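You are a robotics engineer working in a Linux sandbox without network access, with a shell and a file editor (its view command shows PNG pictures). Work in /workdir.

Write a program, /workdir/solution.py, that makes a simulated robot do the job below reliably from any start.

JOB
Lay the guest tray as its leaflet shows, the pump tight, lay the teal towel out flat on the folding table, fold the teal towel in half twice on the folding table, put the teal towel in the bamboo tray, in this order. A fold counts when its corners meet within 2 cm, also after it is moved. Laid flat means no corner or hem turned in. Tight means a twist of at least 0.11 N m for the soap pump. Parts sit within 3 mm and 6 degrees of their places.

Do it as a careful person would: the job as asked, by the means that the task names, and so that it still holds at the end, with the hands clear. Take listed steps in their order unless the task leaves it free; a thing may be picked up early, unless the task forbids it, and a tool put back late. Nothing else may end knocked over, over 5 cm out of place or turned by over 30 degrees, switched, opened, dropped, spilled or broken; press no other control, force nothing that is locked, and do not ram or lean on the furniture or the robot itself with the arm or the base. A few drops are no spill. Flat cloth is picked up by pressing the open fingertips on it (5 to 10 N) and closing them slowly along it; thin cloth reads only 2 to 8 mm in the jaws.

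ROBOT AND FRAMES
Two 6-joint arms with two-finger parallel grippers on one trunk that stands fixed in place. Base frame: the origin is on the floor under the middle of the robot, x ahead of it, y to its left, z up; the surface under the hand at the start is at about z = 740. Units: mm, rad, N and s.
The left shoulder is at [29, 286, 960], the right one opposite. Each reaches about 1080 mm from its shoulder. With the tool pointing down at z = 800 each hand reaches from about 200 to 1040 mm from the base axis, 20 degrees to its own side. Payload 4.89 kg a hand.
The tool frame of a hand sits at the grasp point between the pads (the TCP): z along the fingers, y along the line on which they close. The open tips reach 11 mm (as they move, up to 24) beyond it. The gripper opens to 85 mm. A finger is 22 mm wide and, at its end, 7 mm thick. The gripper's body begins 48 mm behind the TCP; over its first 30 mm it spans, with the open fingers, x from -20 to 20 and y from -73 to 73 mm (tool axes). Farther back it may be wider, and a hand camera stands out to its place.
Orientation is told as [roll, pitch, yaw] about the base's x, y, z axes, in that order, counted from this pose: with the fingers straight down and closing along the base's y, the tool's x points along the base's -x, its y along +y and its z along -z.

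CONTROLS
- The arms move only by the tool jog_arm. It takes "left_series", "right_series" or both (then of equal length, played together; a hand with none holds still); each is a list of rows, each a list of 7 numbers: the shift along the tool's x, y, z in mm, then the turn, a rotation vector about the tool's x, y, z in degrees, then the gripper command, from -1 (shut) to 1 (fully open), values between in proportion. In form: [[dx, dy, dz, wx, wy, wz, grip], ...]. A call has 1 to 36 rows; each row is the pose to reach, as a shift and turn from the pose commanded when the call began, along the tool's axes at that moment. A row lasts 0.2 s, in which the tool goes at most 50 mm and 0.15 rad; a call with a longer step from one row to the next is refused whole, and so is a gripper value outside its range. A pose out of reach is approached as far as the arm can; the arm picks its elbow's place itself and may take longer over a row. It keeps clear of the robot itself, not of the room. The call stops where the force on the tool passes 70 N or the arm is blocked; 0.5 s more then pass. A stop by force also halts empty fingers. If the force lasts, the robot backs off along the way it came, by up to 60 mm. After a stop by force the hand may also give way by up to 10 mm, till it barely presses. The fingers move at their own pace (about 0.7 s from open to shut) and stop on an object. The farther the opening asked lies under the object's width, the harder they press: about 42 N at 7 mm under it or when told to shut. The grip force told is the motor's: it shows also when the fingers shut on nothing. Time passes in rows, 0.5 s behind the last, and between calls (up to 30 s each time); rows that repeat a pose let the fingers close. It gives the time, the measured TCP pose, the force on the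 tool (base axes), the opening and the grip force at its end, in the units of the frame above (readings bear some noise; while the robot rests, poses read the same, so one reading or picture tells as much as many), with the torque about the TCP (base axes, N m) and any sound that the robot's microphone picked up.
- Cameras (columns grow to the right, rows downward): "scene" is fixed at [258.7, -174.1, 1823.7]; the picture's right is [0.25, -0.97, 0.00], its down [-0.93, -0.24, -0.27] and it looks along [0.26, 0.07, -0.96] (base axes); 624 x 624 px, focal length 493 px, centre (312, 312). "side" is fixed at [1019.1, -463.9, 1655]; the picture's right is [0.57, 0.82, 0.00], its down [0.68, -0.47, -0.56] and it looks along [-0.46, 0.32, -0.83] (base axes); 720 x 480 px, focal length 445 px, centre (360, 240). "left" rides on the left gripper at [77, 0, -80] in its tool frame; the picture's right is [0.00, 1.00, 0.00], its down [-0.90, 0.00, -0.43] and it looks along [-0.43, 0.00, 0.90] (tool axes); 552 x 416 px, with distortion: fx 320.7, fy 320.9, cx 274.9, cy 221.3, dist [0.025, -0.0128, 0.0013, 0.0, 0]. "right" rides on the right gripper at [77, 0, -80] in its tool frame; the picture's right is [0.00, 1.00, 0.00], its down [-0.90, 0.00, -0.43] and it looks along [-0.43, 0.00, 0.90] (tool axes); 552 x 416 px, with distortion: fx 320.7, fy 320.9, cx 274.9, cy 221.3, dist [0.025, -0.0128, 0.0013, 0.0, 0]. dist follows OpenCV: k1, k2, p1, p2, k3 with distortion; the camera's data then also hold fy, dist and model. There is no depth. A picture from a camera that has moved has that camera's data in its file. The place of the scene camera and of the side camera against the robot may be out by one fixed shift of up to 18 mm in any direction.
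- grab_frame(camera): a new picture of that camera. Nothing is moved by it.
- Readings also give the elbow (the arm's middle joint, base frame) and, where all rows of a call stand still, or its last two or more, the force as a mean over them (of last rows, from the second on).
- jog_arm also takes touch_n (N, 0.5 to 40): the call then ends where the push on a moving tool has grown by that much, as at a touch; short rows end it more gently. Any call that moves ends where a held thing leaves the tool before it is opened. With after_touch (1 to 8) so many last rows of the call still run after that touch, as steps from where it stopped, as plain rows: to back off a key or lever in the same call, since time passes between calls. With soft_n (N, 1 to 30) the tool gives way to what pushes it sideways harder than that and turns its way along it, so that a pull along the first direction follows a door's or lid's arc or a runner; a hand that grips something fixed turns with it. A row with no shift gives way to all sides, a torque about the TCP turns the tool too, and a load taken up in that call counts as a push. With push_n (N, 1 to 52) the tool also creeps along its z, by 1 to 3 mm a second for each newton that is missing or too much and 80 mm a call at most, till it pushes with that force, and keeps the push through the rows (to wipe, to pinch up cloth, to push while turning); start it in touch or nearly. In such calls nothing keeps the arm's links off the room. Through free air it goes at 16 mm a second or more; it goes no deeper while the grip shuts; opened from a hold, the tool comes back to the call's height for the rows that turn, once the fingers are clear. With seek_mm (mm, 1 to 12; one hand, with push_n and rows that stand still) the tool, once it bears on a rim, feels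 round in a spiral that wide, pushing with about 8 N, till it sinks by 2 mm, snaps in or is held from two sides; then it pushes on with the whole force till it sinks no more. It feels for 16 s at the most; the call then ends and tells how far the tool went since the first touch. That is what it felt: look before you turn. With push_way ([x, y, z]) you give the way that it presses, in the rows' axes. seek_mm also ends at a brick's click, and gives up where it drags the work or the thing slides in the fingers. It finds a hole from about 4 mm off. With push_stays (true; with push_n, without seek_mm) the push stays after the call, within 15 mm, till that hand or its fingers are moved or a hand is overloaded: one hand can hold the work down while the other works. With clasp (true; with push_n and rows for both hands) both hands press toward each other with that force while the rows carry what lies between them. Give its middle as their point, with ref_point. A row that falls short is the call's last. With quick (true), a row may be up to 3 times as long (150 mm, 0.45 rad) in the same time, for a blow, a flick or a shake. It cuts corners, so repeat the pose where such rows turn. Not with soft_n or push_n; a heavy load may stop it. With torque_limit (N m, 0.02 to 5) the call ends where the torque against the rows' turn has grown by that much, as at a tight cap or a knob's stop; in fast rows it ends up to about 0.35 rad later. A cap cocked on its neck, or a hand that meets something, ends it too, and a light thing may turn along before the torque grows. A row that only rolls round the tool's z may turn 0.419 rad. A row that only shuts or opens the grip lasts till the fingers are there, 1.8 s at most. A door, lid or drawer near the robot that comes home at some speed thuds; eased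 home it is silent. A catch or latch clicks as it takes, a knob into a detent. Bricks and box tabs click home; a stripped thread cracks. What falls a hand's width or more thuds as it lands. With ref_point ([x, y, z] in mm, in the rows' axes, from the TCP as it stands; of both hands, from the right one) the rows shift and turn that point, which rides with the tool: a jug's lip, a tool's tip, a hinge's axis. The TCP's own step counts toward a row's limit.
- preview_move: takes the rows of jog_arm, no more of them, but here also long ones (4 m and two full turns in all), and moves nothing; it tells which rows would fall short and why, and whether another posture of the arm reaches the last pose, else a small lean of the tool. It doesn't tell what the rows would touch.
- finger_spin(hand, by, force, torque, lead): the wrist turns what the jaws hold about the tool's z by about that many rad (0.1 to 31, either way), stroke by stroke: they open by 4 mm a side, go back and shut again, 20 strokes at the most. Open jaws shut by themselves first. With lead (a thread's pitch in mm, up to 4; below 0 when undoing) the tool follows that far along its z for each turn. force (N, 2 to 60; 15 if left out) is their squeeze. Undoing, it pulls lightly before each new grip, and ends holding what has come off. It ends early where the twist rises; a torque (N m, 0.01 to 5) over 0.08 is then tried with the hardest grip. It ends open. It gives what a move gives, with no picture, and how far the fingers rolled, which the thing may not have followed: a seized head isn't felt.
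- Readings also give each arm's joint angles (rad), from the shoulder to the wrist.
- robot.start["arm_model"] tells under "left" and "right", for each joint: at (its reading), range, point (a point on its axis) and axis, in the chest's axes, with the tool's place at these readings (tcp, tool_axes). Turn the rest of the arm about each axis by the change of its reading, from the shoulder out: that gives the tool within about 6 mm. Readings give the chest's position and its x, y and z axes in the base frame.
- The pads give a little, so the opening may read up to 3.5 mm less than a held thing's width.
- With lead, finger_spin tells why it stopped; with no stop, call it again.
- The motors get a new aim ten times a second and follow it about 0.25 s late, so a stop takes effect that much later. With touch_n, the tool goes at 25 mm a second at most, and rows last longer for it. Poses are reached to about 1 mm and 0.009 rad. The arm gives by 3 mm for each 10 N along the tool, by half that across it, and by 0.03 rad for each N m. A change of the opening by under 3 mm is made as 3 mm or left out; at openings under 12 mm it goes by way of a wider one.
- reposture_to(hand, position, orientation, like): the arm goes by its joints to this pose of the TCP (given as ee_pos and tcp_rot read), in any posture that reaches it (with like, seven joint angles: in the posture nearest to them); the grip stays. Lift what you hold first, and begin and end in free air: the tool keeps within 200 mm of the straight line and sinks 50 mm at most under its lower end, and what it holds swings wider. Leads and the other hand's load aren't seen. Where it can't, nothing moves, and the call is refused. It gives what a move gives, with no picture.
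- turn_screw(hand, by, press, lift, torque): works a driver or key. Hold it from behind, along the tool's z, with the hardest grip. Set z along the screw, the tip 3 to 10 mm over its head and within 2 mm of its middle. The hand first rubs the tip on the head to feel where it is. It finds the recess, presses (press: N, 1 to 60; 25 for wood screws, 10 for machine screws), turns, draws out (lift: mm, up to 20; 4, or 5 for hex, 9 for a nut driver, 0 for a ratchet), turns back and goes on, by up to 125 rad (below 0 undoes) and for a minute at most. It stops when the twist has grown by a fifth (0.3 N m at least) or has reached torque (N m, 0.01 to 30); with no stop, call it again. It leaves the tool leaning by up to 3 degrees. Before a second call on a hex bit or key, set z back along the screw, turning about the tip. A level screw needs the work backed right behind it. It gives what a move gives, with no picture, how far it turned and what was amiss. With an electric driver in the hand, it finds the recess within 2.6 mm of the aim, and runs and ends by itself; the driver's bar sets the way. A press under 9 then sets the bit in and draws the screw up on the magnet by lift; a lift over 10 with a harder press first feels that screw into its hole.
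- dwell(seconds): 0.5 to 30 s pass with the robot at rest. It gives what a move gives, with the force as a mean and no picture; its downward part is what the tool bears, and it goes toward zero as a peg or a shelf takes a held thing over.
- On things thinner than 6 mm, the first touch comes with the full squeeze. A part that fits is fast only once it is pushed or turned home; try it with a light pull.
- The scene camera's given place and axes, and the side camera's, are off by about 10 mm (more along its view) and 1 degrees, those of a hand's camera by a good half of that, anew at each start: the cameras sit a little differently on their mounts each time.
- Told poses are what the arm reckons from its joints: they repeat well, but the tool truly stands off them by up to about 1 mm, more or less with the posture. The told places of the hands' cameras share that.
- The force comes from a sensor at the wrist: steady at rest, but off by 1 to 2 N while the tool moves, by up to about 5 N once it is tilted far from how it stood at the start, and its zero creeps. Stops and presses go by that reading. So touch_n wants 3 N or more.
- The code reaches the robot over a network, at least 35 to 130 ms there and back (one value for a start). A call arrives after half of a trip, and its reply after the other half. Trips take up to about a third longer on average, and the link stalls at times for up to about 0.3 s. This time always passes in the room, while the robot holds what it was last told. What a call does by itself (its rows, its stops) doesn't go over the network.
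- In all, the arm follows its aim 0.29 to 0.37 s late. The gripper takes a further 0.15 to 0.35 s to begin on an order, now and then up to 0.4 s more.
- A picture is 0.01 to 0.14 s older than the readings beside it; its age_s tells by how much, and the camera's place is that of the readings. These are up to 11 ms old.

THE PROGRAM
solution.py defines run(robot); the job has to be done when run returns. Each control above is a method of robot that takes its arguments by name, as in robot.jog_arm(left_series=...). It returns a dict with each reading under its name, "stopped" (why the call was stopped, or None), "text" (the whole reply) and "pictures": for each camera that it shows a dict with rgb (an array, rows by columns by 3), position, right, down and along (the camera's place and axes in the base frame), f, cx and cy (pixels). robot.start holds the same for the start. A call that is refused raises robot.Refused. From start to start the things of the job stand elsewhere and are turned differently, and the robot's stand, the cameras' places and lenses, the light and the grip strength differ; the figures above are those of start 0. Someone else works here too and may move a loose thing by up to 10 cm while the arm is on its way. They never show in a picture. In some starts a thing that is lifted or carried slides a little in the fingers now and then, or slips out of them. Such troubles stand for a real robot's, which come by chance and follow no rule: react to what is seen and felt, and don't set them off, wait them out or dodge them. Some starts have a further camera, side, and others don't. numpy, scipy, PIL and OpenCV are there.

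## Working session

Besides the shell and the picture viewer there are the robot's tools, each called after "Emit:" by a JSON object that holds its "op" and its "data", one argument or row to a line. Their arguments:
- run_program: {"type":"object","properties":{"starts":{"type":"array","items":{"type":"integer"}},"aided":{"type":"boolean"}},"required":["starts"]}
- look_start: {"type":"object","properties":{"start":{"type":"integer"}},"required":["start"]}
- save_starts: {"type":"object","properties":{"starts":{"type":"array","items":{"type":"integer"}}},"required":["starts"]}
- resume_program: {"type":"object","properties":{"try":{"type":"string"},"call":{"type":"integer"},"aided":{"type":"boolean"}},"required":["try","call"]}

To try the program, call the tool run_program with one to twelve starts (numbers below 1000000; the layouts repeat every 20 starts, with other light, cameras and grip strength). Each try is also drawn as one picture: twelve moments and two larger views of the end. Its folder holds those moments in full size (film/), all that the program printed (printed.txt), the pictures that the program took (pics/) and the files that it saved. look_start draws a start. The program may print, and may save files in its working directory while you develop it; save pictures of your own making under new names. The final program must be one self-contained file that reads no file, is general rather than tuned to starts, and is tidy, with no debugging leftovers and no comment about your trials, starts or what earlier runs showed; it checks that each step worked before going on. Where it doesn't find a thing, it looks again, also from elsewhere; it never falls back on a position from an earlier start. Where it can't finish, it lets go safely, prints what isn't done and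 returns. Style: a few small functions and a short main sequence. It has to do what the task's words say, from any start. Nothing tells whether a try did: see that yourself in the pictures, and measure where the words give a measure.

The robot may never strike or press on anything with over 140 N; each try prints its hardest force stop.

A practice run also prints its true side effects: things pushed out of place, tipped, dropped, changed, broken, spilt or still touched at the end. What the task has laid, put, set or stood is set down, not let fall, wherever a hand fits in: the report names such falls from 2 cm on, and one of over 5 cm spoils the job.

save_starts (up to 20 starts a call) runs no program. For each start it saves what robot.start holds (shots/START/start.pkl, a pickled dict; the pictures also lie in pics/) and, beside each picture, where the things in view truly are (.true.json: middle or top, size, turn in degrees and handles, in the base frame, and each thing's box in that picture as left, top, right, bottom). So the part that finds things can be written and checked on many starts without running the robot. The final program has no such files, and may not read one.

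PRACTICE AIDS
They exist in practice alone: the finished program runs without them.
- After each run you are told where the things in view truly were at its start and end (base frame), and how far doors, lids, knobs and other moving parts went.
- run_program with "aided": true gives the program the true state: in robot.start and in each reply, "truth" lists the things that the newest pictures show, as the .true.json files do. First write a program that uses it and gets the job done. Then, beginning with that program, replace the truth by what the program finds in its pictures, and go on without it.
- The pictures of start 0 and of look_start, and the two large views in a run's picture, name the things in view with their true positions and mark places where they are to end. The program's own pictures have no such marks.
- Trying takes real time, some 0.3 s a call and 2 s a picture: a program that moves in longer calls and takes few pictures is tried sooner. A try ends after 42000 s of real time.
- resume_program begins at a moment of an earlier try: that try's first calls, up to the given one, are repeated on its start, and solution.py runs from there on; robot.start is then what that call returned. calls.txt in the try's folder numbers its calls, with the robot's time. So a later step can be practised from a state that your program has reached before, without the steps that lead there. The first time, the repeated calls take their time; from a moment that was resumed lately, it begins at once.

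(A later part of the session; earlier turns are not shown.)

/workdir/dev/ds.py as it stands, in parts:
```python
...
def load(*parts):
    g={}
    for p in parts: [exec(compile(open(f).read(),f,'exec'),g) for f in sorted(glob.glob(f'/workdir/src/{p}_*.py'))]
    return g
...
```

```bash
cd /workdir && cat src/e_survey.py src/f_parts.py src/g_pump.py
```

```text
# ---------------------------------------------------------------- finding things

def attempt(rig, step, *arguments, tries=6):
    """Repeats a step until it has worked, freeing the hands after each trouble."""
    for left in range(tries, 0, -1):
        try:
            return step(rig, *arguments)
        except (Trouble, rig.robot.Refused) as trouble:
            note("trouble", step.__name__, trouble)
            free_hands(rig)
            if left == 1:
                raise
            overview(rig)


def lookouts(near):
    """Places to look at: near first, then the whole table."""
    spots = [np.array(spot, float) for spot in product((430, 680), (-520, -180, 160, 500))]
    return [at(spot, TABLE + 20) for spot in [near, *sorted(spots, key=lambda spot: norm(spot - near[:2]))]]


def search(rig, shape):
    """A rough pose of the shape, wherever it is on the table."""
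    guess = rig.places.get(shape.name)
    for lean, spot in product((0.1, -0.3), lookouts(np.array([550.0, 0.0]) if guess is None else guess)):
        pose = detect(rig.glance(nearer_hand(spot), spot, 430, 0, lean), shape, TABLE + 2 * (shape is not TRAY))
        if pose is not None:
            return pose
    raise Trouble(f"the {shape.name} is not to be seen")


def overview(rig):
    """Four pictures that cover the table; notes where it is bare."""
    views = []
    for pitch in (0.33, -0.1):
        rig.opening = {hand: 85.0 for hand in HANDS}
        rig.follow({hand: (at(rig.position(hand), max(rig.position(hand)[2], CLEAR)), None) for hand in HANDS},
                   {hand: (np.array([610, 265 * SIDE[hand], 1270]), tool_axes(0, pitch)) for hand in HANDS})
        views += [rig.look(hand) for hand in HANDS]
    rig.bare = bare_table(views)
    return views


def measure_camera(rig, hand, shapes, distance):
    """Finds how the hand's camera really sits, from pictures of things taken from several sides."""
    poses = np.array([rig.places[shape.name] for shape in shapes])
    target = at(poses.mean(0), TABLE + 20)
    rig.mount[hand][:] = 0
    views = [rig.glance(hand, target, distance * share, yaw, lean)
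             for yaw, lean, share in ((-1.2, 0, 1), (0, -0.2, 0.95), (0, 0.2, 0.7), (1.2, 0, 1), (np.pi / 2, 0.1, 0.7))]
    found = [(shape, detect(views[1], shape, pose[2], pose)) for shape, pose in zip(shapes, poses)]
    found = [(shape, pose) for shape, pose in found if pose is not None]
    poses, share = calibrate(views, found) if found else ([], 0)
    note("calibration", hand, share, rig.mount[hand] * [1, 1, 1, 1000, 1000, 1000], len(found))
    if share < 0.5:
        rig.mount[hand][:] = 0
        raise Trouble(f"the {hand} camera's pictures do not agree")
    rig.places.update({shape.name: pose for (shape, _), pose in zip(found, poses)})


def survey(rig):
    """Finds the trays' things and the bare table, and measures both hand cameras."""
    views = overview(rig)
    for shape in (TRAY, BOTTLE, DISH, SOAP):
        poses = (detect(view, shape, TABLE + 4 * (shape is not TRAY)) for view in views)
        pose = next((pose for pose in poses if pose is not None), None)
        rig.places[shape.name] = search(rig, shape) if pose is None else pose
    measure_camera(rig, "right", [TRAY], 430)
    measure_camera(rig, "left", [BOTTLE, DISH, SOAP], 330)
    rig.places["pump"] = rig.places[DISH.name]


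def close_views(rig, hand, target):
    return [rig.glance(hand, target, 240, 0, lean) for lean in (0.15, -0.3)]


def locate(rig, shape, choose_hand):
    """The shape's pose from two close pictures, and the hand that took them."""
    for _ in range(3):
        guess = rig.places[shape.name]
        hand = choose_hand(guess)
        views = close_views(rig, hand, guess[:3] + UP * shape.size[2])
        starts = [guess] + blobs(views[0], shape, TABLE + 6)
        pose, share = max((fit_pose(views, shape, start, 1) for start in starts), key=lambda fit: fit[1])
        note("locate", shape.name, hand, pose, share)
        rig.places[shape.name] = pose if share > 0.5 else search(rig, shape)
        if share > 0.5 and norm(pose[:2] - guess[:2]) < 50 and choose_hand(pose) == hand:
            return pose, hand
    raise Trouble(f"the {shape.name} is not seen well enough to be gripped")


def view_tray(rig):
    """Takes the bamboo tray's pose anew."""
    for _ in range(3):
        tray = rig.places[TRAY.name]
        views = [rig.glance("right", placed([ahead, 0, 20], tray), distance, tray[3] + yaw, lean)
                 for ahead, distance, yaw, lean in ((90, 280, 0, -0.25), (60, 300, np.pi / 2, 0))]
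        pose, share = fit_pose(views, TRAY, tray)
        note("tray", pose, share)
        rig.places[TRAY.name] = pose if share > 0.6 else search(rig, TRAY)
        if share > 0.6:
            return pose
    raise Trouble("the bamboo tray is not seen well enough")


# ---------------------------------------------------------------- bottle, dish and soap

Part = namedtuple("Part", "shape place rim grip")
BOTTLE_PART = Part(BOTTLE, (110.9, 60, 5), 15, 62)
DISH_PART = Part(DISH, (110.9, -42, 5), 15, 34)
SOAP_PART = Part(SOAP, (110.9, -42, 27), 5, 30)
ABOVE = TABLE + 120


def far_limit(rig):
    """How far ahead the table is free of the leaflet."""
    return rig.places[TRAY.name][0] + 175


def free_spot(rig, hands):
    """The roomiest spot of bare table that these hands reach."""
    cells = np.insert(CELLS, 2, CLEAR + 50, axis=2)
    spare = np.min([spare_reach(hand, cells) for hand in hands], 0)
    worth = room(rig.bare) - 0.03 * abs(CELLS[..., 1]) + np.minimum(spare - 20, 0) - 0.5 * (CELLS[..., 0] - far_limit(rig) + 110).clip(0)
    return CELLS[np.unravel_index(worth.argmax(), worth.shape)]


def let_go(rig, hand):
    rig.grip(hand, min(85, rig.width(hand) + 16))
    rig.move(hand, at(rig.position(hand), max(rig.position(hand)[2] + 60, CLEAR)))


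def set_aside(rig, hand, tipped=False):
    """Puts what the hand holds on a free spot that both hands reach, tipped over toward the camera's side up if asked."""
    spot = free_spot(rig, HANDS)
    axes = tool_axes(SIDE[hand] * np.pi / 2, 1.1) if tipped else tool_axes(rig.yaw(hand))
    position = at(spot - 35 * axes[:2, 2], ABOVE)
    rig.travel(hand, position, axes)
    rig.move(hand, at(position, TABLE + 10), touch_n=4)
    let_go(rig, hand)
    return at(spot, TABLE)


def free_hands(rig):
    """Sets down whatever is still held, and lifts both hands clear."""
    for hand in HANDS:
        try:
            if rig.opening[hand] == 0 and rig.width(hand) > 2:
                set_aside(rig, hand)
        except (Trouble, rig.robot.Refused):
            pass
        let_go(rig, hand)


def squeeze(rig, hand, width):
    """Shuts the fingers on a thing of this width."""
    if abs(rig.grip(hand, 0) - width + 1) > 3:
        note("width", rig.width(hand), width)
        rig.grip(hand, min(85, width + 20))
        raise Trouble("the fingers did not close on the thing")


def close_on(rig, hand, position, axes, width):
    """Lowers the open hand round a thing of this width and grips it."""
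    rig.opening[hand] = min(85, width + 22)
    rig.travel(hand, position - max(45, ABOVE - position[2]) * axes[:, 2], axes)
    if rig.move(hand, position, axes, touch_n=6):
        raise Trouble("the fingers met something on their way down")
    rig.settle(hand, position, axes)
    squeeze(rig, hand, width)


def insert(rig, hand, part):
    """Lowers the held part into its place, feeling for it if it meets the rim."""
    tray = rig.places[TRAY.name]
    seat, axes = placed(part.place, tray) + UP * part.grip, tool_axes(tray[3] + np.pi / 2)
    rig.travel(hand, at(seat, CLEAR), axes)
    rig.move(hand, seat + UP * (part.rim + 25), axes)
    if not rig.move(hand, seat + UP * (part.rim + 3), axes, touch_n=6):
        rig.settle(hand, seat + UP * (part.rim + 3), axes, part.grip)
        rig.shift(hand, -UP * (part.rim + 12), touch_n=6)
    note("inserted", part.shape.name, rig.position(hand) - seat)
    if part.rim > 10 and rig.position(hand)[2] > seat[2] + 7:
        rig.steps(hand, np.zeros((3, 6)), push_n=10, seek_mm=4)
        note("sought", rig.position(hand) - seat, rig.state["stopped"])
    if rig.position(hand)[2] > seat[2] + 12:
        rig.move(hand, at(seat, CLEAR))
        rig.places[part.shape.name] = np.r_[set_aside(rig, hand), tray[3]]
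        raise Trouble(f"the {part.shape.name} did not go into its place")
    rig.places[part.shape.name] = np.r_[placed(part.place, tray), tray[3]]
    let_go(rig, hand)


def is_seated(rig, part):
    tray = view_tray(rig)
    showing = part.shape._replace(size=np.subtract(part.shape.size, UP * part.rim))
    goal = np.r_[placed(part.place, tray) + UP * part.rim, tray[3]]
    pose, share = fit_pose(close_views(rig, "right", goal[:3] + UP * showing.size[2]), showing, goal, 1)
    note("seated", part.shape.name, (pose - goal) * [1, 1, 1, 57.3], share)
    rig.places[part.shape.name] = (pose + goal) / 2 - np.r_[UP * part.rim, 0]
    return share > 0.5 and norm(pose[:2] - goal[:2]) < 2.5 and pose[2] < goal[2] + 6 and abs(pose[3] - goal[3]) < 0.08


def carrier(point):
    """The hand that takes a thing from point: the right one if it reaches that far."""
    return "right" if spare_reach("right", at(point, CLEAR)) > 10 else "left"


def pick_part(rig, part):
    pose, hand = locate(rig, part.shape, carrier)
    pose[3] = wrap(pose[3], np.pi / 2 if part.shape is BOTTLE else np.pi)
    close_on(rig, hand, pose[:3] + UP * part.grip, tool_axes(pose[3] + np.pi / 2), part.shape.size[0])
    rig.move(hand, at(pose, CLEAR))
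    return hand, pose


def lay_part(rig, part):
    """Brings a part to its place in the bamboo tray, by way of the table if neither hand reaches both."""
    view_tray(rig)
    hand, pose = pick_part(rig, part)
    if spare_reach(hand, at(placed(part.place, rig.places[TRAY.name]), CLEAR)) < 10:
        rig.places[part.shape.name] = np.r_[set_aside(rig, hand), pose[3]]
        hand, _ = pick_part(rig, part)
    insert(rig, hand, part)
    if not is_seated(rig, part):
        raise Trouble(f"the {part.shape.name} does not sit in its place")


# ---------------------------------------------------------------- mounting the pump

COLLAR, COLLAR_WIDTH = 76.0, 30.0
TIP_IN_STAND, TIP_ON_NECK = TABLE + 14, TABLE + 37


def neck(rig):
    return rig.places[BOTTLE.name][:3]


def round_views(rig, hand, target, distance):
    return [rig.glance(hand, target, distance, yaw) for yaw in (0, -1, 1)]


def pump_on_bottle(rig):
    place = placed(BOTTLE_PART.place, view_tray(rig))
    pump, value = standing_pump(round_views(rig, "right", at(place, TABLE + 110), 200), place, TIP_ON_NECK - 5, 8)
    note("on bottle", pump.tip - place, np.degrees(wrap(bearing(pump.spout) - rig.places[TRAY.name][3] - np.pi)), value)
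    rig.places[BOTTLE.name][:2] = (pump.tip[:2] + place[:2]) / 2 if value > 0.38 else place[:2]
    return pump if value > 0.38 else None


def check_standing(rig, pump):
    """Looks closely with the hand that reaches the pump and, if possible, the bottle too."""
    hand = max(HANDS, key=lambda each: min(spare_reach(each, at(point, CLEAR + 30)) for point in (pump.tip, neck(rig))))
    hand = hand if spare_reach(hand, at(pump.tip, CLEAR + 30)) > 0 else OTHER[hand]
    return hand, *standing_pump(round_views(rig, hand, pump.tip + UP * 80, 200), pump.tip, TIP_IN_STAND, 15)


def check_lying(rig, pump, limit):
    """Looks closely from above and from both sides."""
    middle = pump.tip + 40 * pump.axis
    hand = "left" if spare_reach("left", at(middle, CLEAR)) > 40 else "right"
    views = [rig.glance(hand, middle, 250, bearing(pump.axis) + quarter * np.pi / 2, lean)
             for quarter, lean in ((1, -0.3), (0, 0.15), (-1, -0.3))]
    return hand, *lying_pump(views, middle, limit)


def find_pump(rig):
    """The loose pump, standing or lying, and the hand that is to take it."""
    limit = far_limit(rig)
    for spot in lookouts(rig.places["pump"]):
        views = round_views(rig, nearer_hand(spot), spot, 400)
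        pump, value = standing_pump(views, spot, TIP_IN_STAND, 150)
        note("standing", pump.tip, pump.spout, value)
        if value > 0.38 and norm(pump.tip[:2] - neck(rig)[:2]) > 40:
            hand, pump, value = check_standing(rig, pump)
            note("close", pump.tip, pump.spout, value)
            if value > 0.45:
                return pump, hand
        pump, value = lying_pump(views, spot, limit)
        note("lying", pump.tip, pump.axis, value)
        if value > 0.35:
            hand, pump, value = check_lying(rig, pump, limit)
            note("close", pump.tip, pump.axis, value)
            if value > 0.55:
                return pump, hand
    raise Trouble("the pump is not to be seen")


def grip_collar(rig, hand, pump):
    close_on(rig, hand, pump.tip + UP * COLLAR, tool_axes(wrap(bearing(pump.spout), np.pi)), COLLAR_WIDTH)


def grip_lying(rig, hand, pump):
    """Grips the lying pump by its collar or else by its tube, wherever the fingers get well past it."""
    axes = tool_axes(bearing(pump.axis))
    for needed, (along, width) in product((7, 2), ((58, COLLAR_WIDTH), (30, 5), (10, 5))):
        point = pump.tip + along * pump.axis
        low = at(point, max(point[2] - 15, TABLE + 1) + tip_reach(width))
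        rig.opening[hand] = width + 13
        rig.travel(hand, at(low, ABOVE), axes)
        touched = rig.move(hand, low, axes, touch_n=4)
        depth = point[2] + tip_reach(width) - rig.position(hand)[2]
        note("lying grip", along, touched, depth)
        if depth > needed:
            rig.shift(hand, UP * (1 + touched))
            squeeze(rig, hand, width)
            return width


def offer(rig, pump):
    """The left hand tilts the pump's head up toward the right shoulder; gives the pump as it then is."""
    own = np.array([pump.tip - rig.position("left"), pump.axis, pump.spout]) @ rig.axes("left")
    own[:2, 1] = 0
    axes = tool_axes(-2.3, np.arcsin(pump.axis[2]) / 2 - np.pi / 4)
    rig.travel("left", at(free_spot(rig, HANDS), TABLE + 160) - axes @ (own[0] + COLLAR * own[1]), axes)
    tip, axis, spout = own @ rig.axes("left").T
    return Pump(rig.position("left") + tip, unit(axis), spout)


def hand_over(rig, pump):
    """The right hand takes the collar from the left one, crosswise, with its camera on the spout's side."""
    collar, front = pump.tip + COLLAR * pump.axis, rig.axes("left")[:, 1]
    front = front * np.sign(front @ pump.spout)
    axes = np.c_[front, np.cross(front, pump.axis), -pump.axis]
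    rig.opening["right"] = COLLAR_WIDTH + 20
    rig.fly("right", collar + 55 * pump.axis, axes)
    rig.settle("right", collar + 55 * pump.axis, axes)
    rig.look("right")
    try:
        if rig.move("right", collar, axes, touch_n=6):
            note("met", (rig.position("right") - collar) @ axes, rig.force("right") @ axes)
            raise Trouble("the right hand met something at the pump")
        rig.settle("right", collar, axes)
        squeeze(rig, "right", COLLAR_WIDTH)
    except Trouble:
        rig.shift("right", 120 * pump.axis)
        raise
    note("handed", rig.force("left"), rig.force("right"))
    rig.grip("left", COLLAR_WIDTH + 14)
    rig.shift("left", -70 * rig.axes("left")[:, 2])
    return pump.spout @ rig.axes("right")


def take_pump(rig):
    """Gets the pump's collar into a hand that reaches the bottle; gives the hand and the spout's way in the tool's axes."""
    for _ in range(4):
        pump, hand = find_pump(rig)
        rig.places["pump"] = pump.tip
        if pump.axis is UP:
            grip_collar(rig, hand, pump)
            rig.shift(hand, UP * 70)
            if spare_reach(hand, at(neck(rig), CLEAR + 20)) > 5:
                return hand, pump.spout @ rig.axes(hand)
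            rig.places["pump"] = set_aside(rig, hand, tipped=True)
            continue
        width = grip_lying(rig, hand, pump)
        if width is None:
            raise Trouble("the fingers find no room round the pump")
        if hand == "left" and width == COLLAR_WIDTH:
            return "right", hand_over(rig, offer(rig, pump))
        rig.places["pump"] = set_aside(rig, hand)
    raise Trouble("no hand gets the pump to the bottle")


def drop_in(rig, hand, axes):
    """Lowers the pump's tube into the bottle and its collar onto the neck."""
    seat = at(neck(rig), TIP_ON_NECK + COLLAR)
    rig.travel(hand, seat + UP * 90, axes)
    for x, y in ((0, 0), (4, 0), (-4, 0), (0, 4), (0, -4), (8, 0), (-8, 0), (12, 0), (-12, 0)):
        over = seat + axes @ [x, y, -72]
        rig.move(hand, over, axes)
        rig.settle(hand, over, axes, COLLAR)
        touched = rig.shift(hand, -UP * 32, touch_n=3)
        note("drop", x, y, touched, rig.position(hand) - seat)
        if not touched:
            break
        rig.move(hand, at(rig.position(hand), over[2]))
    else:
        rig.places["pump"] = set_aside(rig, hand, tipped=True)
        raise Trouble("the pump's tube did not go into the bottle")
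    if not rig.move(hand, seat + UP * 16, touch_n=4):
        rig.settle(hand, seat + UP * 16, axes, 25)
        rig.shift(hand, -UP * 24, touch_n=3, pace=1.5)
    note("dropped", rig.position(hand) - seat, rig.force(hand))


def twist(rig, hand, angle):
    """Turns the held collar clockwise by angle; tells whether it became tight on the way."""
    goal, rest = rig.yaw(hand) - angle, rig.twisting(hand)
    turns = np.linspace(0, np.degrees(angle), int(abs(angle) / 0.12) + 2)[1:]
    if rig.steps(hand, np.outer(turns, [0, 0, 0, 0, 0, 1]), push_n=4, torque_limit=0.13 if angle > 0 else 0.6):
        while rig.yaw(hand) > goal:
            rig.steps(hand, [[0, 0, 0, 0, 0, 3]] * 3)
            note("twist", np.degrees(rig.yaw(hand) - goal), rig.twisting(hand), rest)
            if rig.twisting(hand) - rest > 0.17:
                return True
    return False


def turn_collar(rig, hand, strokes):
    """Turns the held collar by these angles, gripping it anew in between; gives the turn at which it was tight, or 0."""
    place, turned = at(neck(rig), TIP_ON_NECK + COLLAR + 1), 0
    for stroke in strokes:
        if turned:
            axes = tool_axes(rig.yaw(hand) + stroke)
            rig.grip(hand, 85)
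            rig.move(hand, place, axes)
            rig.settle(hand, place, axes)
            squeeze(rig, hand, COLLAR_WIDTH)
        yaw = rig.yaw(hand)
        tight = twist(rig, hand, stroke)
        turned += yaw - rig.yaw(hand)
        note("stroke", np.degrees(turned), rig.position(hand) - place, rig.twisting(hand), tight)
        if tight:
            return turned
    return 0


def screw_on(rig, hand, spout):
    """Sets the pump on the neck, turns it back till it sits, then screws it down; tells whether it became tight."""
    yaw = np.clip(rig.places[TRAY.name][3] + bearing(spout), -1.2, 0.8)
    rig.places["pump"] = neck(rig)
    drop_in(rig, hand, tool_axes(yaw - 1))
    try:
        twist(rig, hand, -1)
        note("sought", rig.position(hand) - neck(rig), rig.force(hand), 0)
        return turn_collar(rig, hand, [np.pi / 2] + 6 * [np.pi]) > 3.5 * np.pi
    finally:
        let_go(rig, hand)


def unscrew(rig, pump):
    """Takes the pump off the bottle again; gives the hand and the spout's way in the tool's axes."""
    grip_collar(rig, "right", pump)
    spout = pump.spout @ rig.axes("right")
    turn_collar(rig, "right", [-np.pi / 2] + 4 * [-np.pi])
    rig.shift("right", UP * 75)
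    return "right", spout


def mount_pump(rig):
    """Screws the pump tight on the bottle, with its spout over the tray's large compartment."""
    pump = pump_on_bottle(rig) if norm(rig.places["pump"][:2] - neck(rig)[:2]) < 100 else None
    for _ in range(3):
        tight = screw_on(rig, *(unscrew(rig, pump) if pump else take_pump(rig)))
        pump = pump_on_bottle(rig)
        if tight and pump and pump.spout[:2] @ heading(rig.places[TRAY.name][3]) < -np.cos(0.1):
            break
    if not (tight and pump):
        raise Trouble("the pump is not tight on the bottle")
```

```bash
cd /workdir && cat src/c_fit.py dev/dbg.py dev/e1.py dev/lib1.py dev/logs.sh dev/montage.py
```

```text
# ---------------------------------------------------------------- rigid things

Shape = namedtuple("Shape", "name size radius mouth colour")
TRAY = Shape("bamboo tray", (324, 226, 20), 0, 0, lambda r, g, b: r + 0.3 * g - 1.3 * b)
BOTTLE = Shape("bottle", (44, 44, 73), 3, 15, lambda r, g, b: np.minimum(g - r, 2 * (g - b)))
DISH = Shape("dish", (54, 80, 27), 1, 0, lambda r, g, b: 0.6 * np.minimum(r, np.minimum(g, b)) - np.maximum(r - g - 25, 0))
SOAP = Shape("soap", (38, 64, 22), 5, 0, lambda r, g, b: 1.3 * r - 1.9 * g + 0.6 * b)
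MOUTH_RADIUS = 7.0
Edges = namedtuple("Edges", "points normals targets weights share")


def corners_of(size, inset=0.0):
    half = np.array(size) / 2
    return np.array(list(product((-1, 1), repeat=3))) * (half - inset) + UP * half[2]


def trace(view, level, points, pose, normals, reach, swell=0.0, weight=1.0):
    """Finds the steepest fall of level along each outline point's normal."""
    world = placed(points, pose)
    start = view.project(world)
    steps = np.arange(-reach - 3, reach + 3.1, 0.5)
    lines = start[:, None] + (swell * view.scale(world)[:, None] + steps)[..., None] * normals[:, None]
    values = view.sample(level, lines)
    fall = -ndimage.gaussian_filter1d(values, 2.0, axis=1, order=1)
    rows, best = np.arange(len(fall)), fall[:, 6:-6].argmax(1) + 6
    before, peak, after = (fall[rows, best + k] for k in (-1, 0, 1))
    offset = steps[best] + 0.25 * (after - before) / np.maximum(2 * peak - before - after, 1e-6)
    visible = view.sample(view.clear, lines).min(1) > 0.99
    good = visible & (values[rows, best - 6] - values[rows, best + 6] > 10) & (peak >= np.maximum(before, after))
    return Edges(points, normals, (start * normals).sum(1) + offset, good * weight, visible)


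def find_edges(view, shape, pose, reach):
    """The picture's edges near the shape's outline and, for the bottle, near its mouth."""
    own = corners_of(shape.size, shape.radius)
    pixels = view.project(placed(own, pose))
    hull = cv2.convexHull(pixels.astype(np.float32), returnPoints=False).ravel()
    points, normals = [], []
    for a, b in zip(hull, np.roll(hull, -1)):
        share = np.linspace(0.08, 0.92, int(np.clip(norm(pixels[b] - pixels[a]) / 3, 1, 30)))[:, None]
        points.append(own[a] + share * (own[b] - own[a]))
        normals.append(np.ones_like(share) * unit(-across(pixels[b] - pixels[a])))
    outline = trace(view, view.level(shape.colour), np.concatenate(points), pose, np.concatenate(normals),
                    reach, shape.radius, 0.25 if shape.mouth else 1.0)
    if not shape.mouth:
        return outline
    ring = np.array([at(MOUTH_RADIUS * heading(a), shape.size[2] + shape.mouth) for a in np.arange(24) * np.pi / 12])
    pixels = view.project(placed(ring, pose))
    normals = np.array([unit(across(d)) for d in np.roll(pixels, 1, 0) - np.roll(pixels, -1, 0)])
    normals *= np.sign((normals * (pixels - pixels.mean(0))).sum())
    mouth = trace(view, -0.3 * view.rgb[..., 1], ring, pose, normals, min(reach, 5))
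    return Edges(*map(np.concatenate, zip(outline, mouth)))


def edge_errors(view, edges, pose):
    return (view.project(placed(edges.points, pose)) * edges.normals).sum(1) - edges.targets


def fit_pose(views, shape, pose, give=0.0):
    """Refines a pose, its height only as far as give lets it; also tells what share of the outline is confirmed."""
    pose, free = np.array(pose, float), np.array([1, 1, give, 0.02])
    slack = 0 if views[0].mount.any() else 0.03 * shape.size[0] * views[0].scale(pose[:3]) + 0.5

    def errors(step, edges):
        return np.concatenate([edge_errors(v, e, pose + step * free) * e.weights for v, e in edges] + [step * 0.02])

    for reach in np.array([8, 8, 5, 3, 2]) + slack:
        edges = [(view, find_edges(view, shape, pose, reach)) for view in views]
        pose += least_squares(errors, np.zeros(4), args=(edges,), loss="cauchy", f_scale=reach / 5, max_nfev=10).x * free
    agree = np.concatenate([(e.weights > 0) & (abs(edge_errors(v, e, pose)) < 1.4 + slack) for v, e in edges])
    return pose, agree.sum() / max(sum(e.share.sum() for _, e in edges), (0.4 if shape is TRAY else 0.75) * len(agree))


def blobs(view, shape, foot):
    """Rough poses of the patches that have the shape's colour and size."""
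    level = cv2.GaussianBlur(view.level(shape.colour), (0, 0), 1.2)
    size, found = np.array(shape.size[:2]), []
    for cut in np.linspace(np.percentile(level, 30), level[view.clear].max(), 10)[-2:0:-1]:
        patches = cv2.morphologyEx(np.uint8((level > cut) & view.clear), cv2.MORPH_OPEN, np.ones((5, 5)))
        for contour in cv2.findContours(patches, cv2.RETR_EXTERNAL, cv2.CHAIN_APPROX_SIMPLE)[0]:
            flat = view.on_level(contour[:, 0], foot + shape.size[2] * 0.6)[:, :2]
            middle, sides, angle = cv2.minAreaRect(flat.astype(np.float32))
            for quarter in (0, 1):
                extra = np.roll(sides, quarter) - size
                pose = np.r_[middle, foot, wrap(np.radians(angle + 90 * quarter), np.pi)]
                new = all(norm((pose - other) * [1, 1, 0, 30]) > 6 for other in found)
                if new and np.all((extra > -0.22 * size) & (extra < 0.1 * size + 0.7 * shape.size[2])):
                    found.append(pose)
    return found


def detect(view, shape, foot, guess=None):
    """The shape's pose in one picture, or None."""
    fits = [] if guess is None else [fit_pose([view], shape, guess)]
    if not fits or fits[0][1] < 0.7:
        fits += [fit_pose([view], shape, pose) for pose in blobs(view, shape, foot)]
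    pose, share = max(fits, key=lambda fit: fit[1], default=(None, 0))
    return pose if share > 0.55 else None


def calibrate(views, things):
    """Fits the views' shared camera mount together with the poses of things, a list of (shape, pose)."""
    mount, scale = views[0].mount, np.array([1, 1, 1, 0.002, 0.002, 0.002])
    poses = np.array([pose for _, pose in things])

    def errors(x, edges):
        mount[:], poses[:, [0, 1, 3]] = x[:6] * scale, x[6:].reshape(-1, 3) * [1, 1, 0.01]
        return np.concatenate([edge_errors(v, e, poses[k]) * e.weights for v, k, e in edges] + [x[:6] * 0.15])

    for reach in (14, 9, 5, 3, 2):
        edges = [(v, k, find_edges(v, shape, poses[k], reach)) for v in views for k, (shape, _) in enumerate(things)]
        start = np.r_[mount / scale, (poses[:, [0, 1, 3]] / [1, 1, 0.01]).ravel()]
        errors(least_squares(errors, start, args=(edges,), loss="cauchy", f_scale=reach / 5, max_nfev=12).x, edges)
    agree = np.concatenate([((e.weights > 0) & (abs(edge_errors(v, e, poses[k])) < 1))[e.share] for v, k, e in edges])
    return poses, agree.mean()


# ---- development aids
import pickle
def log(*a):
    with open('log.txt','a') as f: print(*[np.round(x,2).tolist() if isinstance(x,(np.ndarray,float,np.floating)) else x for x in a],file=f)
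def st(rig,h,tag=''):
    l=rig.state; log(tag,h,'t',l['time_s'],l[h+'_ee_pos'],l[h+'_tcp_rot'],'F',l[h+'_wrist_force'],'T',l[h+'_ft_torque'],'w',l[h+'_gripper_width'],l[h+'_grasp_force'],(l['stopped'] or '')[:90],{k:v for k,v in l.items() if 'sound' in k or 'heard' in k} or '')
TRUTH={}
def truth(rig,cam='scene'):
    r=rig.robot.grab_frame(camera=cam); t=r.get('truth') or []
    for x in (t['things'] if isinstance(t,dict) else t):
        if 'centre' in x: TRUTH[x['name']]=x
    return TRUTH
def tpose(t): return np.array([*t['centre'][:2],t['foot_top_z'][0],np.radians(t['yaw']+90)])
def tshow(rig,*names,cam='scene'):
    truth(rig,cam)
    for n in names: log('  truth',n,{k:v for k,v in TRUTH.get(n,{}).items() if k not in('name','size','box')})
RIG=[]
def note(*a): log('%6.1f'%RIG[0].state['time_s'],*a)
_init=Rig.__init__
def _i(s,r): _init(s,r); RIG[:]=[s]
Rig.__init__=_i
def tbrief(rig,*names,cam='scene'):
    truth(rig,cam)
    for n in names:
        t=TRUTH.get(n)
        if t: log('   truth',n,t['centre'],'yaw',t['yaw']+90,'tilt',t.get('tilt'),t['foot_top_z'])
_note=note
def note(*a):
    _note(*a)
    if a[0] in ('stroke','dropped') or (a[0]=='sought' and len(a)>3):
        rig=RIG[0]; h=min(HANDS,key=lambda h:rig.position(h)[2]); truth(rig,h); t=TRUTH['soap pump']; b=TRUTH['square soap bottle']
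        log('       pump',np.round(np.array(t['centre'][:2])+8.5*heading(np.radians(t['yaw']+90))-b['centre'][:2],0),'yaw',wrap(t['yaw']-b['yaw'],360),'tilt',t['tilt'],t['foot_top_z'],'bottle',b['centre'],np.round(rig.position(h)[:2]-b['centre'][:2],1))

def run(robot):
    rig=Rig(robot); N=('bamboo tray','square soap bottle','soap pump','soap dish','guest soap')
    try:
        attempt(rig,survey,tries=2)

        attempt(rig,lay_part,BOTTLE_PART,tries=3)
        attempt(rig,mount_pump,tries=3)
        attempt(rig,lay_part,DISH_PART,tries=3)
        attempt(rig,lay_part,SOAP_PART,tries=3)
        note('DONE')
    except (Trouble,robot.Refused) as t: note('FAILED',t)
import numpy as np, cv2, time, pickle
from scipy.spatial.transform import Rotation as Rot
DOWN = np.diag([-1.0, 1.0, -1.0]); H=('left','right')
def rpy(r=0,p=0,y=0): return Rot.from_euler('xyz',[r,p,y]).as_matrix()@DOWN
def yawR(y): return rpy(0,0,y)
def unit(v): v=np.array(v,float); return v/np.linalg.norm(v)
def log(*a):
    with open('log.txt','a') as f: print(*a,file=f)
def ri(a): return np.round(a).astype(int).tolist()
class Bot:
    def __init__(s,robot):
        s.r=robot; s.last=robot.start
        s.grip={h:(1.0 if s.last[h+'_gripper_width']>80 else -1.0 if s.last[h+'_grasp_force']>3 else s.last[h+'_gripper_width']/42.5-1) for h in H}
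    def pose(s,h): return np.array(s.last[h+'_ee_pos'],float), rpy(*s.last[h+'_tcp_rot'])
    def path(s,pts,step=45,turn=0.14,**k):
        "pts: list of {hand:(p,R)}"
        hands=list(pts[0]); cur={h:s.pose(h) for h in hands}; seq=[]
        for tg in pts:
            tg={h:(cur[h][0] if tg[h][0] is None else np.array(tg[h][0],float),cur[h][1] if tg[h][1] is None else tg[h][1]) for h in hands}
            w={h:Rot.from_matrix(cur[h][1].T@tg[h][1]).as_rotvec() for h in hands}
            n=int(max(max(1,np.ceil(np.linalg.norm(tg[h][0]-cur[h][0])/step),np.ceil(np.linalg.norm(w[h])/turn)) for h in hands))
            seq+=[{h:(cur[h][0]+(tg[h][0]-cur[h][0])*i/n,cur[h][1]@Rot.from_rotvec(w[h]*i/n).as_matrix()) for h in hands} for i in range(1,n+1)]
            cur=tg
        for i in range(0,len(seq),36):
            rows={}
            for h in hands:
                p0,R0=s.pose(h)
                rows[h+'_series']=[list(R0.T@(q[h][0]-p0))+list(Rot.from_matrix(R0.T@q[h][1]).as_rotvec(degrees=True))+[s.grip[h]] for q in seq[i:i+36]]
            s.last=s.r.jog_arm(**rows,**k)
            if s.last['stopped']:
                if 'touch_n' not in k: log('stopped',s.last['stopped'])
                break
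        return s.last
    def move(s,h,p=None,R=None,w=None,**k):
        if w is not None: s.grip[h]=w/42.5-1
        return s.path([{h:(p,R)}],**k)
    def both(s,pl,Rl,pr,Rr,**k): return s.path([{'left':(pl,Rl),'right':(pr,Rr)}],**k)
    def st(s,h,tag=''):
        l=s.last; log(tag,h,'t',l['time_s'],l[h+'_ee_pos'],l[h+'_tcp_rot'],'F',l[h+'_wrist_force'],'T',l[h+'_ft_torque'],'w',l[h+'_gripper_width'],l[h+'_grasp_force'],(l['stopped'] or '')[:60])
    def jog(s,h,rows,**k):
        s.last=s.r.jog_arm(**{h+'_series':rows},**k); s.grip[h]=rows[-1][6]; return s.last
    def pic(s,c):
        r=s.r.grab_frame(camera=c); s.truth=r.get('truth'); return r['pictures'][c]
    def thing(s,name,cam='scene'):
        if cam: s.pic(cam)
        t=s.truth['things'] if isinstance(s.truth,dict) else s.truth
        return next((x for x in t if x['name']==name),None)
    def towel(s,tag='',cam='scene'):
        t=s.thing('teal towel',cam)
        log(tag,t and (ri(t['own_corners']),t['top_z'],t['lies_open'])); return t and np.array(t['own_corners'])
    def pinch(s,h,xy,yaw,w=40,n=1,force=7,zup=850):
        R=yawR(yaw)
        s.move(h,[xy[0],xy[1],zup],R,w=w)
        s.move(h,[xy[0],xy[1],778],R)
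        s.move(h,[xy[0],xy[1],745],R,touch_n=4); s.st(h,'touch')
        g=s.grip[h]
        s.jog(h,[[0,0,0,0,0,0,g]]*2+[[0,0,0,0,0,0,g+(-1-g)*k/n] for k in range(1,n+1)],push_n=force); s.st(h,'pinched')
        s.move(h,s.pose(h)[0]+[0,0,12]); s.st(h,'lifted')
        s.jog(h,[[0,0,0,0,0,0,-1]]); s.st(h,'again')
def look_R(d,roll_hint=(0,0,1)):
    d=unit(d); u=np.array(roll_hint,float); u=unit(u-d*(u@d))
    a=unit([-0.43,0,0.903]); up=np.array([a[2],0,-a[0]])
    return np.c_[d,u,np.cross(d,u)]@np.c_[a,up,np.cross(a,up)].T
def cam_pose(c,target,hint=(-1,0,0)):
    R=look_R(np.array(target,float)-c,hint); return np.array(c,float)-R@[77,0,-80],R
def jaw_yaw(d,near=0):
    "yaw that closes along d"
    y=np.arctan2(d[1],d[0])-np.pi/2
    return (y-near+np.pi/2)%np.pi-np.pi/2+near
def pinch2(b,pts,yaws,w=45,force=7,scoop=None):
    hs=list(pts)
    for h in hs: b.grip[h]=w/42.5-1
    b.path([{h:([*pts[h],840],yawR(yaws[h])) for h in hs},{h:([*pts[h],790],None) for h in hs}])
    for h in hs:
        b.move(h,[*pts[h],745],touch_n=4); b.st(h,'touch')
        g=b.grip[h]
        b.jog(h,[[0,0,0,0,0,0,g]]*2+[[0,0,0,0,0,0,-1]],push_n=force); b.st(h,'pinched')
def top(b,x,y,z=1130,h='right'):
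    b.grip[h]=1; b.move(h,*cam_pose([x,y,z],[x,y,740])); return b.towel('look',h)
#!/bin/bash
# usage: logs.sh RUN [egrep pattern] [width]
for d in $(ls -d /workdir/runs/$1_start* | sort -V); do echo "== ${d##*/}"; grep -v "^{" $d/log.txt | grep -E "${2:-.}" | cut -c1-${3:-150}; done
import sys,cv2,numpy as np
def montage(ims,cols,size=None):
    if size: ims=[cv2.resize(i,size,interpolation=cv2.INTER_AREA) for i in ims]
    h=max(i.shape[0] for i in ims); w=max(i.shape[1] for i in ims)
    rows=(len(ims)+cols-1)//cols
    out=np.zeros((rows*h,cols*w,3),np.uint8)
    for k,i in enumerate(ims):
        out[k//cols*h:k//cols*h+i.shape[0],k%cols*w:k%cols*w+i.shape[1]]=i
    return out
if __name__=='__main__':
    out,cols,scale=sys.argv[1],int(sys.argv[2]),float(sys.argv[3])
    ims=[]
    for f in sys.argv[4:]:
        i=cv2.imread(f); i=cv2.resize(i,None,fx=scale,fy=scale,interpolation=cv2.INTER_AREA if scale<1 else cv2.INTER_CUBIC)
        cv2.putText(i,'/'.join(f.split('/')[-3:]),(3,12),0,0.4,(0,255,255),1); ims.append(i)
    cv2.imwrite(out,montage(ims,cols))
```

```bash
cd /workdir && cat dev/truth_table.py dev/ds.py; ls shots | head -30; python3 dev/truth_table.py | cut -c1-220 | head -30; ls runs | awk -F_ '{print $1}' | uniq -c
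```

```text
import json,pickle,numpy as np
for s in range(20):
    d=pickle.load(open(f'shots/{s}/start.pkl','rb'))
    t=json.load(open(f'shots/{s}/pics/000_scene.true.json'))
    print('==',s,list(d['pictures']),d['left_ee_pos'],d['right_ee_pos'],d['chest position'],d['pictures']['scene']['position'],d['pictures']['scene']['f'])
    for th in t['things']:
        th=dict(th); th.pop('box',None); n=th.pop('name'); th.pop('tilt',None); th.pop('corners',None)
        print('  ',n,' '.join(f'{k}={v}' for k,v in th.items()).replace('.0',''))
import pickle,glob,sys,numpy as np
np.set_printoptions(precision=2,suppress=True,linewidth=220)
def load(*parts):
    g={}
    for p in parts: [exec(compile(open(f).read(),f,'exec'),g) for f in sorted(glob.glob(f'/workdir/src/{p}_*.py'))]
    return g
def datasets():
    for f in sorted(glob.glob('/workdir/runs/008*/data.pkl')):
        D=pickle.load(open(f,'rb')); T={}
        for d in D:
            for x in d['truth']:
                if 'centre' in x: T[x['name']]=x
                elif x['name']=='folding table': T['table']=x
        yield f[-12:-9],D,T
def tpose(t): return np.array([*t['centre'][:2],t['foot_top_z'][0],np.radians(t['yaw']+90)])
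NAMES={'bamboo tray':'bamboo tray','bottle':'square soap bottle','dish':'soap dish','soap':'guest soap'}
import json,re,cv2
def run_views(g,run,hand):
    "all pictures of a hand in a run as (call, View), with the logged mount"
    m=np.zeros(6)
    try:
        x=re.findall(r'calibration %s \S+ (\[.*?\])'%hand,open(f'/workdir/runs/{run}/log.txt').read())
        if x: m=np.array(eval(x[-1]))/[1,1,1,1000,1000,1000]
    except FileNotFoundError: pass
    out={}
    for f in sorted(glob.glob(f'/workdir/runs/{run}/pics/*_{hand}.png')):
        out[int(f.split('/')[-1].split('_')[0])]=(f,m)
    return out
def mkview(g,fm,**k):
    f,m=fm; p=json.load(open(f[:-4]+'.json')); p['rgb']=cv2.imread(f)[...,::-1]; return g['View'](p,m,**k)
0
1
10
11
12
13
14
15
16
17
18
19
2
3
4
5
6
7
8
9
== 0 ['scene', 'right', 'left', 'side'] [532.8, 173.4, 1074.4] [544.2, -278.9, 1040.4] [-0.1, -0.0, 959.9] [ 258.7 -174.1 1823.7] 493.0
   bamboo tray centre=[556, -456, 750] size=[226, 324, 20] yaw=-100 foot_top_z=[740, 760]
   square soap bottle centre=[571, 256, 788] size=[44, 44, 88] yaw=-95 foot_top_z=[744, 832]
   soap dish centre=[483, 228, 757] size=[80, 54, 27] yaw=-95 foot_top_z=[744, 771]
   guest soap centre=[406, 235, 755] size=[64, 38, 22] yaw=-95 foot_top_z=[744, 766]
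   soap pump centre=[556, 187, 801] size=[30, 47, 94] yaw=-95 foot_top_z=[754, 848]
   teal towel centre=[594, -110, 764] top_z=813 own_corners=[[611, -95, 743], [705, -64, 754], [593, -188, 782], [456, -43, 743]] lies_open=0.24
   folding table top=[740, -330, 740] size=[1420, 780] yaw=-90
   bamboo tray top=[511, -448, 745] size=[214, 220] yaw=-100
   soap things tray centre=[488, 228, 773] size=[150, 250, 66] yaw=-95 foot_top_z=[740, 806]
   guest tray leaflet centre=[886, -125, 873] size=[420, 193, 265] yaw=-100 foot_top_z=[740, 1005]
== 1 ['scene', 'right', 'left', 'side'] [620.1, 429.3, 1057.3] [541.1, -147.3, 1106.2] [0.0, 0.1, 959.9] [ 456.4   78.6 1857. ] 582.2
   bamboo tray centre=[641, -248, 750] size=[226, 324, 20] yaw=-90 foot_top_z=[740, 760]
   square soap bottle centre=[674, 443, 788] size=[44, 44, 88] yaw=-90 foot_top_z=[744, 832]
   soap dish centre=[589, 408, 757] size=[80, 54, 27] yaw=-90 foot_top_z=[744, 771]
   guest soap centre=[512, 407, 755] size=[64, 38, 22] yaw=-90 foot_top_z=[744, 766]
   soap pump centre=[465, 342, 769] size=[30, 47, 94] yaw=43 foot_top_z=[738, 799]
   teal towel centre=[681, 30, 764] top_z=811 own_corners=[[700, 43, 743], [793, 69, 751], [671, -39, 763], [541, 83, 743]] lies_open=0.23
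   folding table top=[840, -180, 740] size=[1420, 780] yaw=-90
   bamboo tray top=[595, -248, 745] size=[214, 220] yaw=-90
   soap things tray centre=[594, 408, 773] size=[150, 250, 66] yaw=-90 foot_top_z=[740, 806]
== 2 ['scene', 'right', 'left', 'side'] [586.6, 398.4, 1057.9] [548.0, -117.6, 1119.7] [0.0, 0.1, 960.1] [ 324.1   10.7 1814.7] 525.5
   bamboo tray centre=[547, -249, 750] size=[226, 324, 20] yaw=-95 foot_top_z=[740, 760]
   square soap bottle centre=[566, 396, 788] size=[44, 44, 88] yaw=-83 foot_top_z=[744, 832]
   soap dish centre=[485, 351, 757] size=[80, 54, 27] yaw=-83 foot_top_z=[744, 771]
   guest soap centre=[409, 342, 755] size=[64, 38, 22] yaw=-83 foot_top_z=[744, 766]
   soap pump centre=[565, 325, 801] size=[30, 47, 94] yaw=-83 foot_top_z=[754, 848]
   teal towel centre=[536, 60, 761] top_z=796 own_corners=[[554, 64, 743], [656, 67, 754], [503, 94, 779], [408, 151, 743]] lies_open=0.24
   folding table top=[740, -230, 740] size=[1420, 780] yaw=-90
   bamboo tray top=[501, -245, 745] size=[214, 220] yaw=-95
      1 002
      1 003
      2 004
      6 005
      4 006
      1 007
     12 008
      4 009
      1 010
      4 011
      1 012
      6 013
      6 014
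      6 015
     12 016
      1 017
      1 018
     10 019Exception ignored on flushing sys.stdout:
BrokenPipeError: [Errno 32] Broken pipe
```

```bash
cd /workdir && python3 dev/montage.py view/a.png 4 0.62 $(for s in 0 2 3 6 9 12 15 18; do ls shots/$s/pics/*scene*.png | head -1; done) && ls shots/0 shots/0/pics
```

```text
shots/0:
pics
start.pkl

shots/0/pics:
000_left.json
000_left.png
000_left.true.json
000_right.json
000_right.png
000_right.true.json
000_scene.json
000_scene.png
000_scene.true.json
000_side.json
000_side.png
000_side.true.json
```

View /workdir/view/a.png

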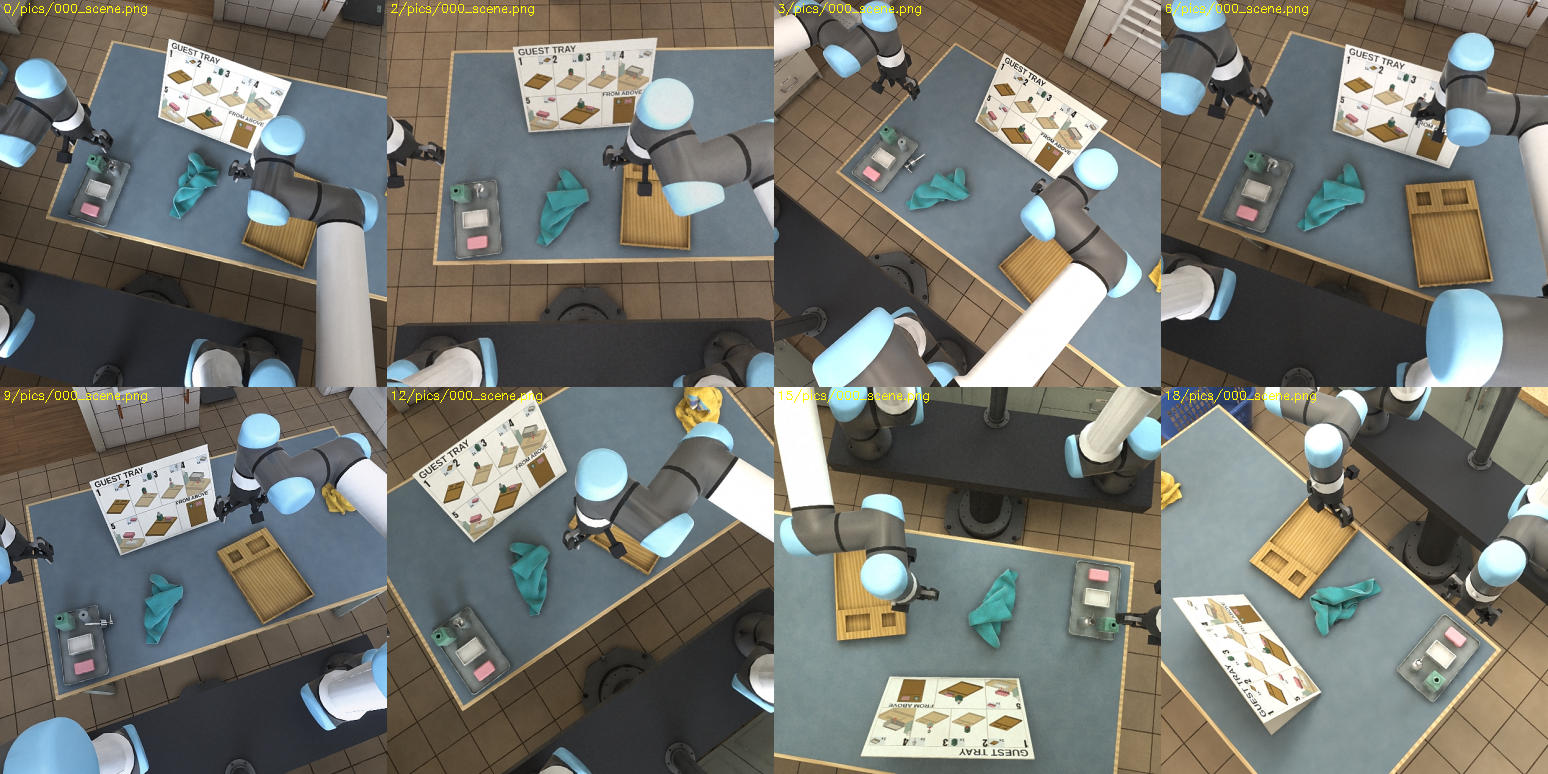

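```bash
cd /workdir && cat > dev/t_lay.py <<'E'
import json,numpy as np
for s in range(20):
    t={}
    for x in json.load(open(f'shots/{s}/pics/000_scene.true.json'))['things']: t[x['name']+('' if 'top' not in x else '_top')]=x
    g=lambda n,k='centre': t[n][k][:2] if n in t else None
    tb=t['folding table_top']['top']
    print(s,'front',tb[0]-390,'y',tb[1]-710,tb[1]+710,'bamboo',g('bamboo tray'),t['bamboo tray']['yaw']+90,'soap',g('soap things tray'),t['soap things tray']['yaw']+90,'leaf',g('guest tray leaflet'),'towel',g('teal towel'))
E
python3 dev/t_lay.py
```

```text
0 front 350.0 y -1040.0 380.0 bamboo [556.0, -456.0] -10.0 soap [488.0, 228.0] -5.0 leaf [886.0, -125.0] towel [594.0, -110.0]
1 front 450.0 y -890.0 530.0 bamboo [641.0, -248.0] 0.0 soap [594.0, 408.0] 0.0 leaf None towel [681.0, 30.0]
2 front 350.0 y -940.0 480.0 bamboo [547.0, -249.0] -5.0 soap [490.0, 351.0] 7.0 leaf None towel [536.0, 60.0]
3 front 350.0 y -1090.0 330.0 bamboo [552.0, -538.0] -13.0 soap [500.0, 212.0] 2.0 leaf None towel [532.0, -57.0]
4 front 350.0 y -990.0 430.0 bamboo [552.0, -265.0] -5.0 soap [498.0, 291.0] -4.0 leaf [872.0, -69.0] towel [578.0, 13.0]
5 front 300.0 y -1090.0 330.0 bamboo [512.0, -409.0] 18.0 soap [437.0, 211.0] 1.0 leaf [879.0, -168.0] towel [503.0, -156.0]
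6 front 250.0 y -940.0 480.0 bamboo [458.0, -281.0] 23.0 soap [391.0, 338.0] 0.0 leaf [772.0, -28.0] towel [455.0, 84.0]
7 front 400.0 y -990.0 430.0 bamboo [614.0, -280.0] 22.0 soap [539.0, 298.0] 1.0 leaf [958.0, -87.0] towel [600.0, 35.0]
8 front 300.0 y -1040.0 380.0 bamboo [500.0, -418.0] 3.0 soap [444.0, 257.0] 0.0 leaf [855.0, -139.0] towel [530.0, -85.0]
9 front 300.0 y -940.0 480.0 bamboo [488.0, -331.0] 11.0 soap [444.0, 371.0] -3.0 leaf [846.0, -35.0] towel [495.0, 67.0]
10 front 350.0 y -940.0 480.0 bamboo [568.0, -358.0] 7.0 soap [491.0, 382.0] -1.0 leaf None towel [575.0, 21.0]
11 front 300.0 y -1090.0 330.0 bamboo [501.0, -410.0] 19.0 soap [452.0, 184.0] -6.0 leaf [847.0, -173.0] towel [495.0, -97.0]
12 front 400.0 y -940.0 480.0 bamboo [610.0, -301.0] 24.0 soap [539.0, 366.0] 3.0 leaf None towel [653.0, 56.0]
13 front 450.0 y -1040.0 380.0 bamboo [632.0, -351.0] -3.0 soap [606.0, 262.0] 1.0 leaf None towel [662.0, -31.0]
14 front 350.0 y -990.0 430.0 bamboo [565.0, -374.0] -19.0 soap [506.0, 339.0] 1.0 leaf None towel [568.0, -29.0]
15 front 350.0 y -890.0 530.0 bamboo [566.0, -337.0] 14.0 soap [489.0, 416.0] 0.0 leaf [905.0, 4.0] towel [579.0, 85.0]
16 front 300.0 y -990.0 430.0 bamboo [517.0, -446.0] 16.0 soap [439.0, 260.0] -3.0 leaf [871.0, -71.0] towel [491.0, 14.0]
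17 front 300.0 y -990.0 430.0 bamboo [515.0, -355.0] -9.0 soap [443.0, 312.0] -10.0 leaf [876.0, -79.0] towel [506.0, -14.0]
18 front 400.0 y -940.0 480.0 bamboo [583.0, -227.0] 7.0 soap [550.0, 360.0] 2.0 leaf None towel [650.0, 4.0]
19 front 350.0 y -890.0 530.0 bamboo [551.0, -213.0] 5.0 soap [489.0, 410.0] 2.0 leaf [872.0, 30.0] towel [599.0, 98.0]
```

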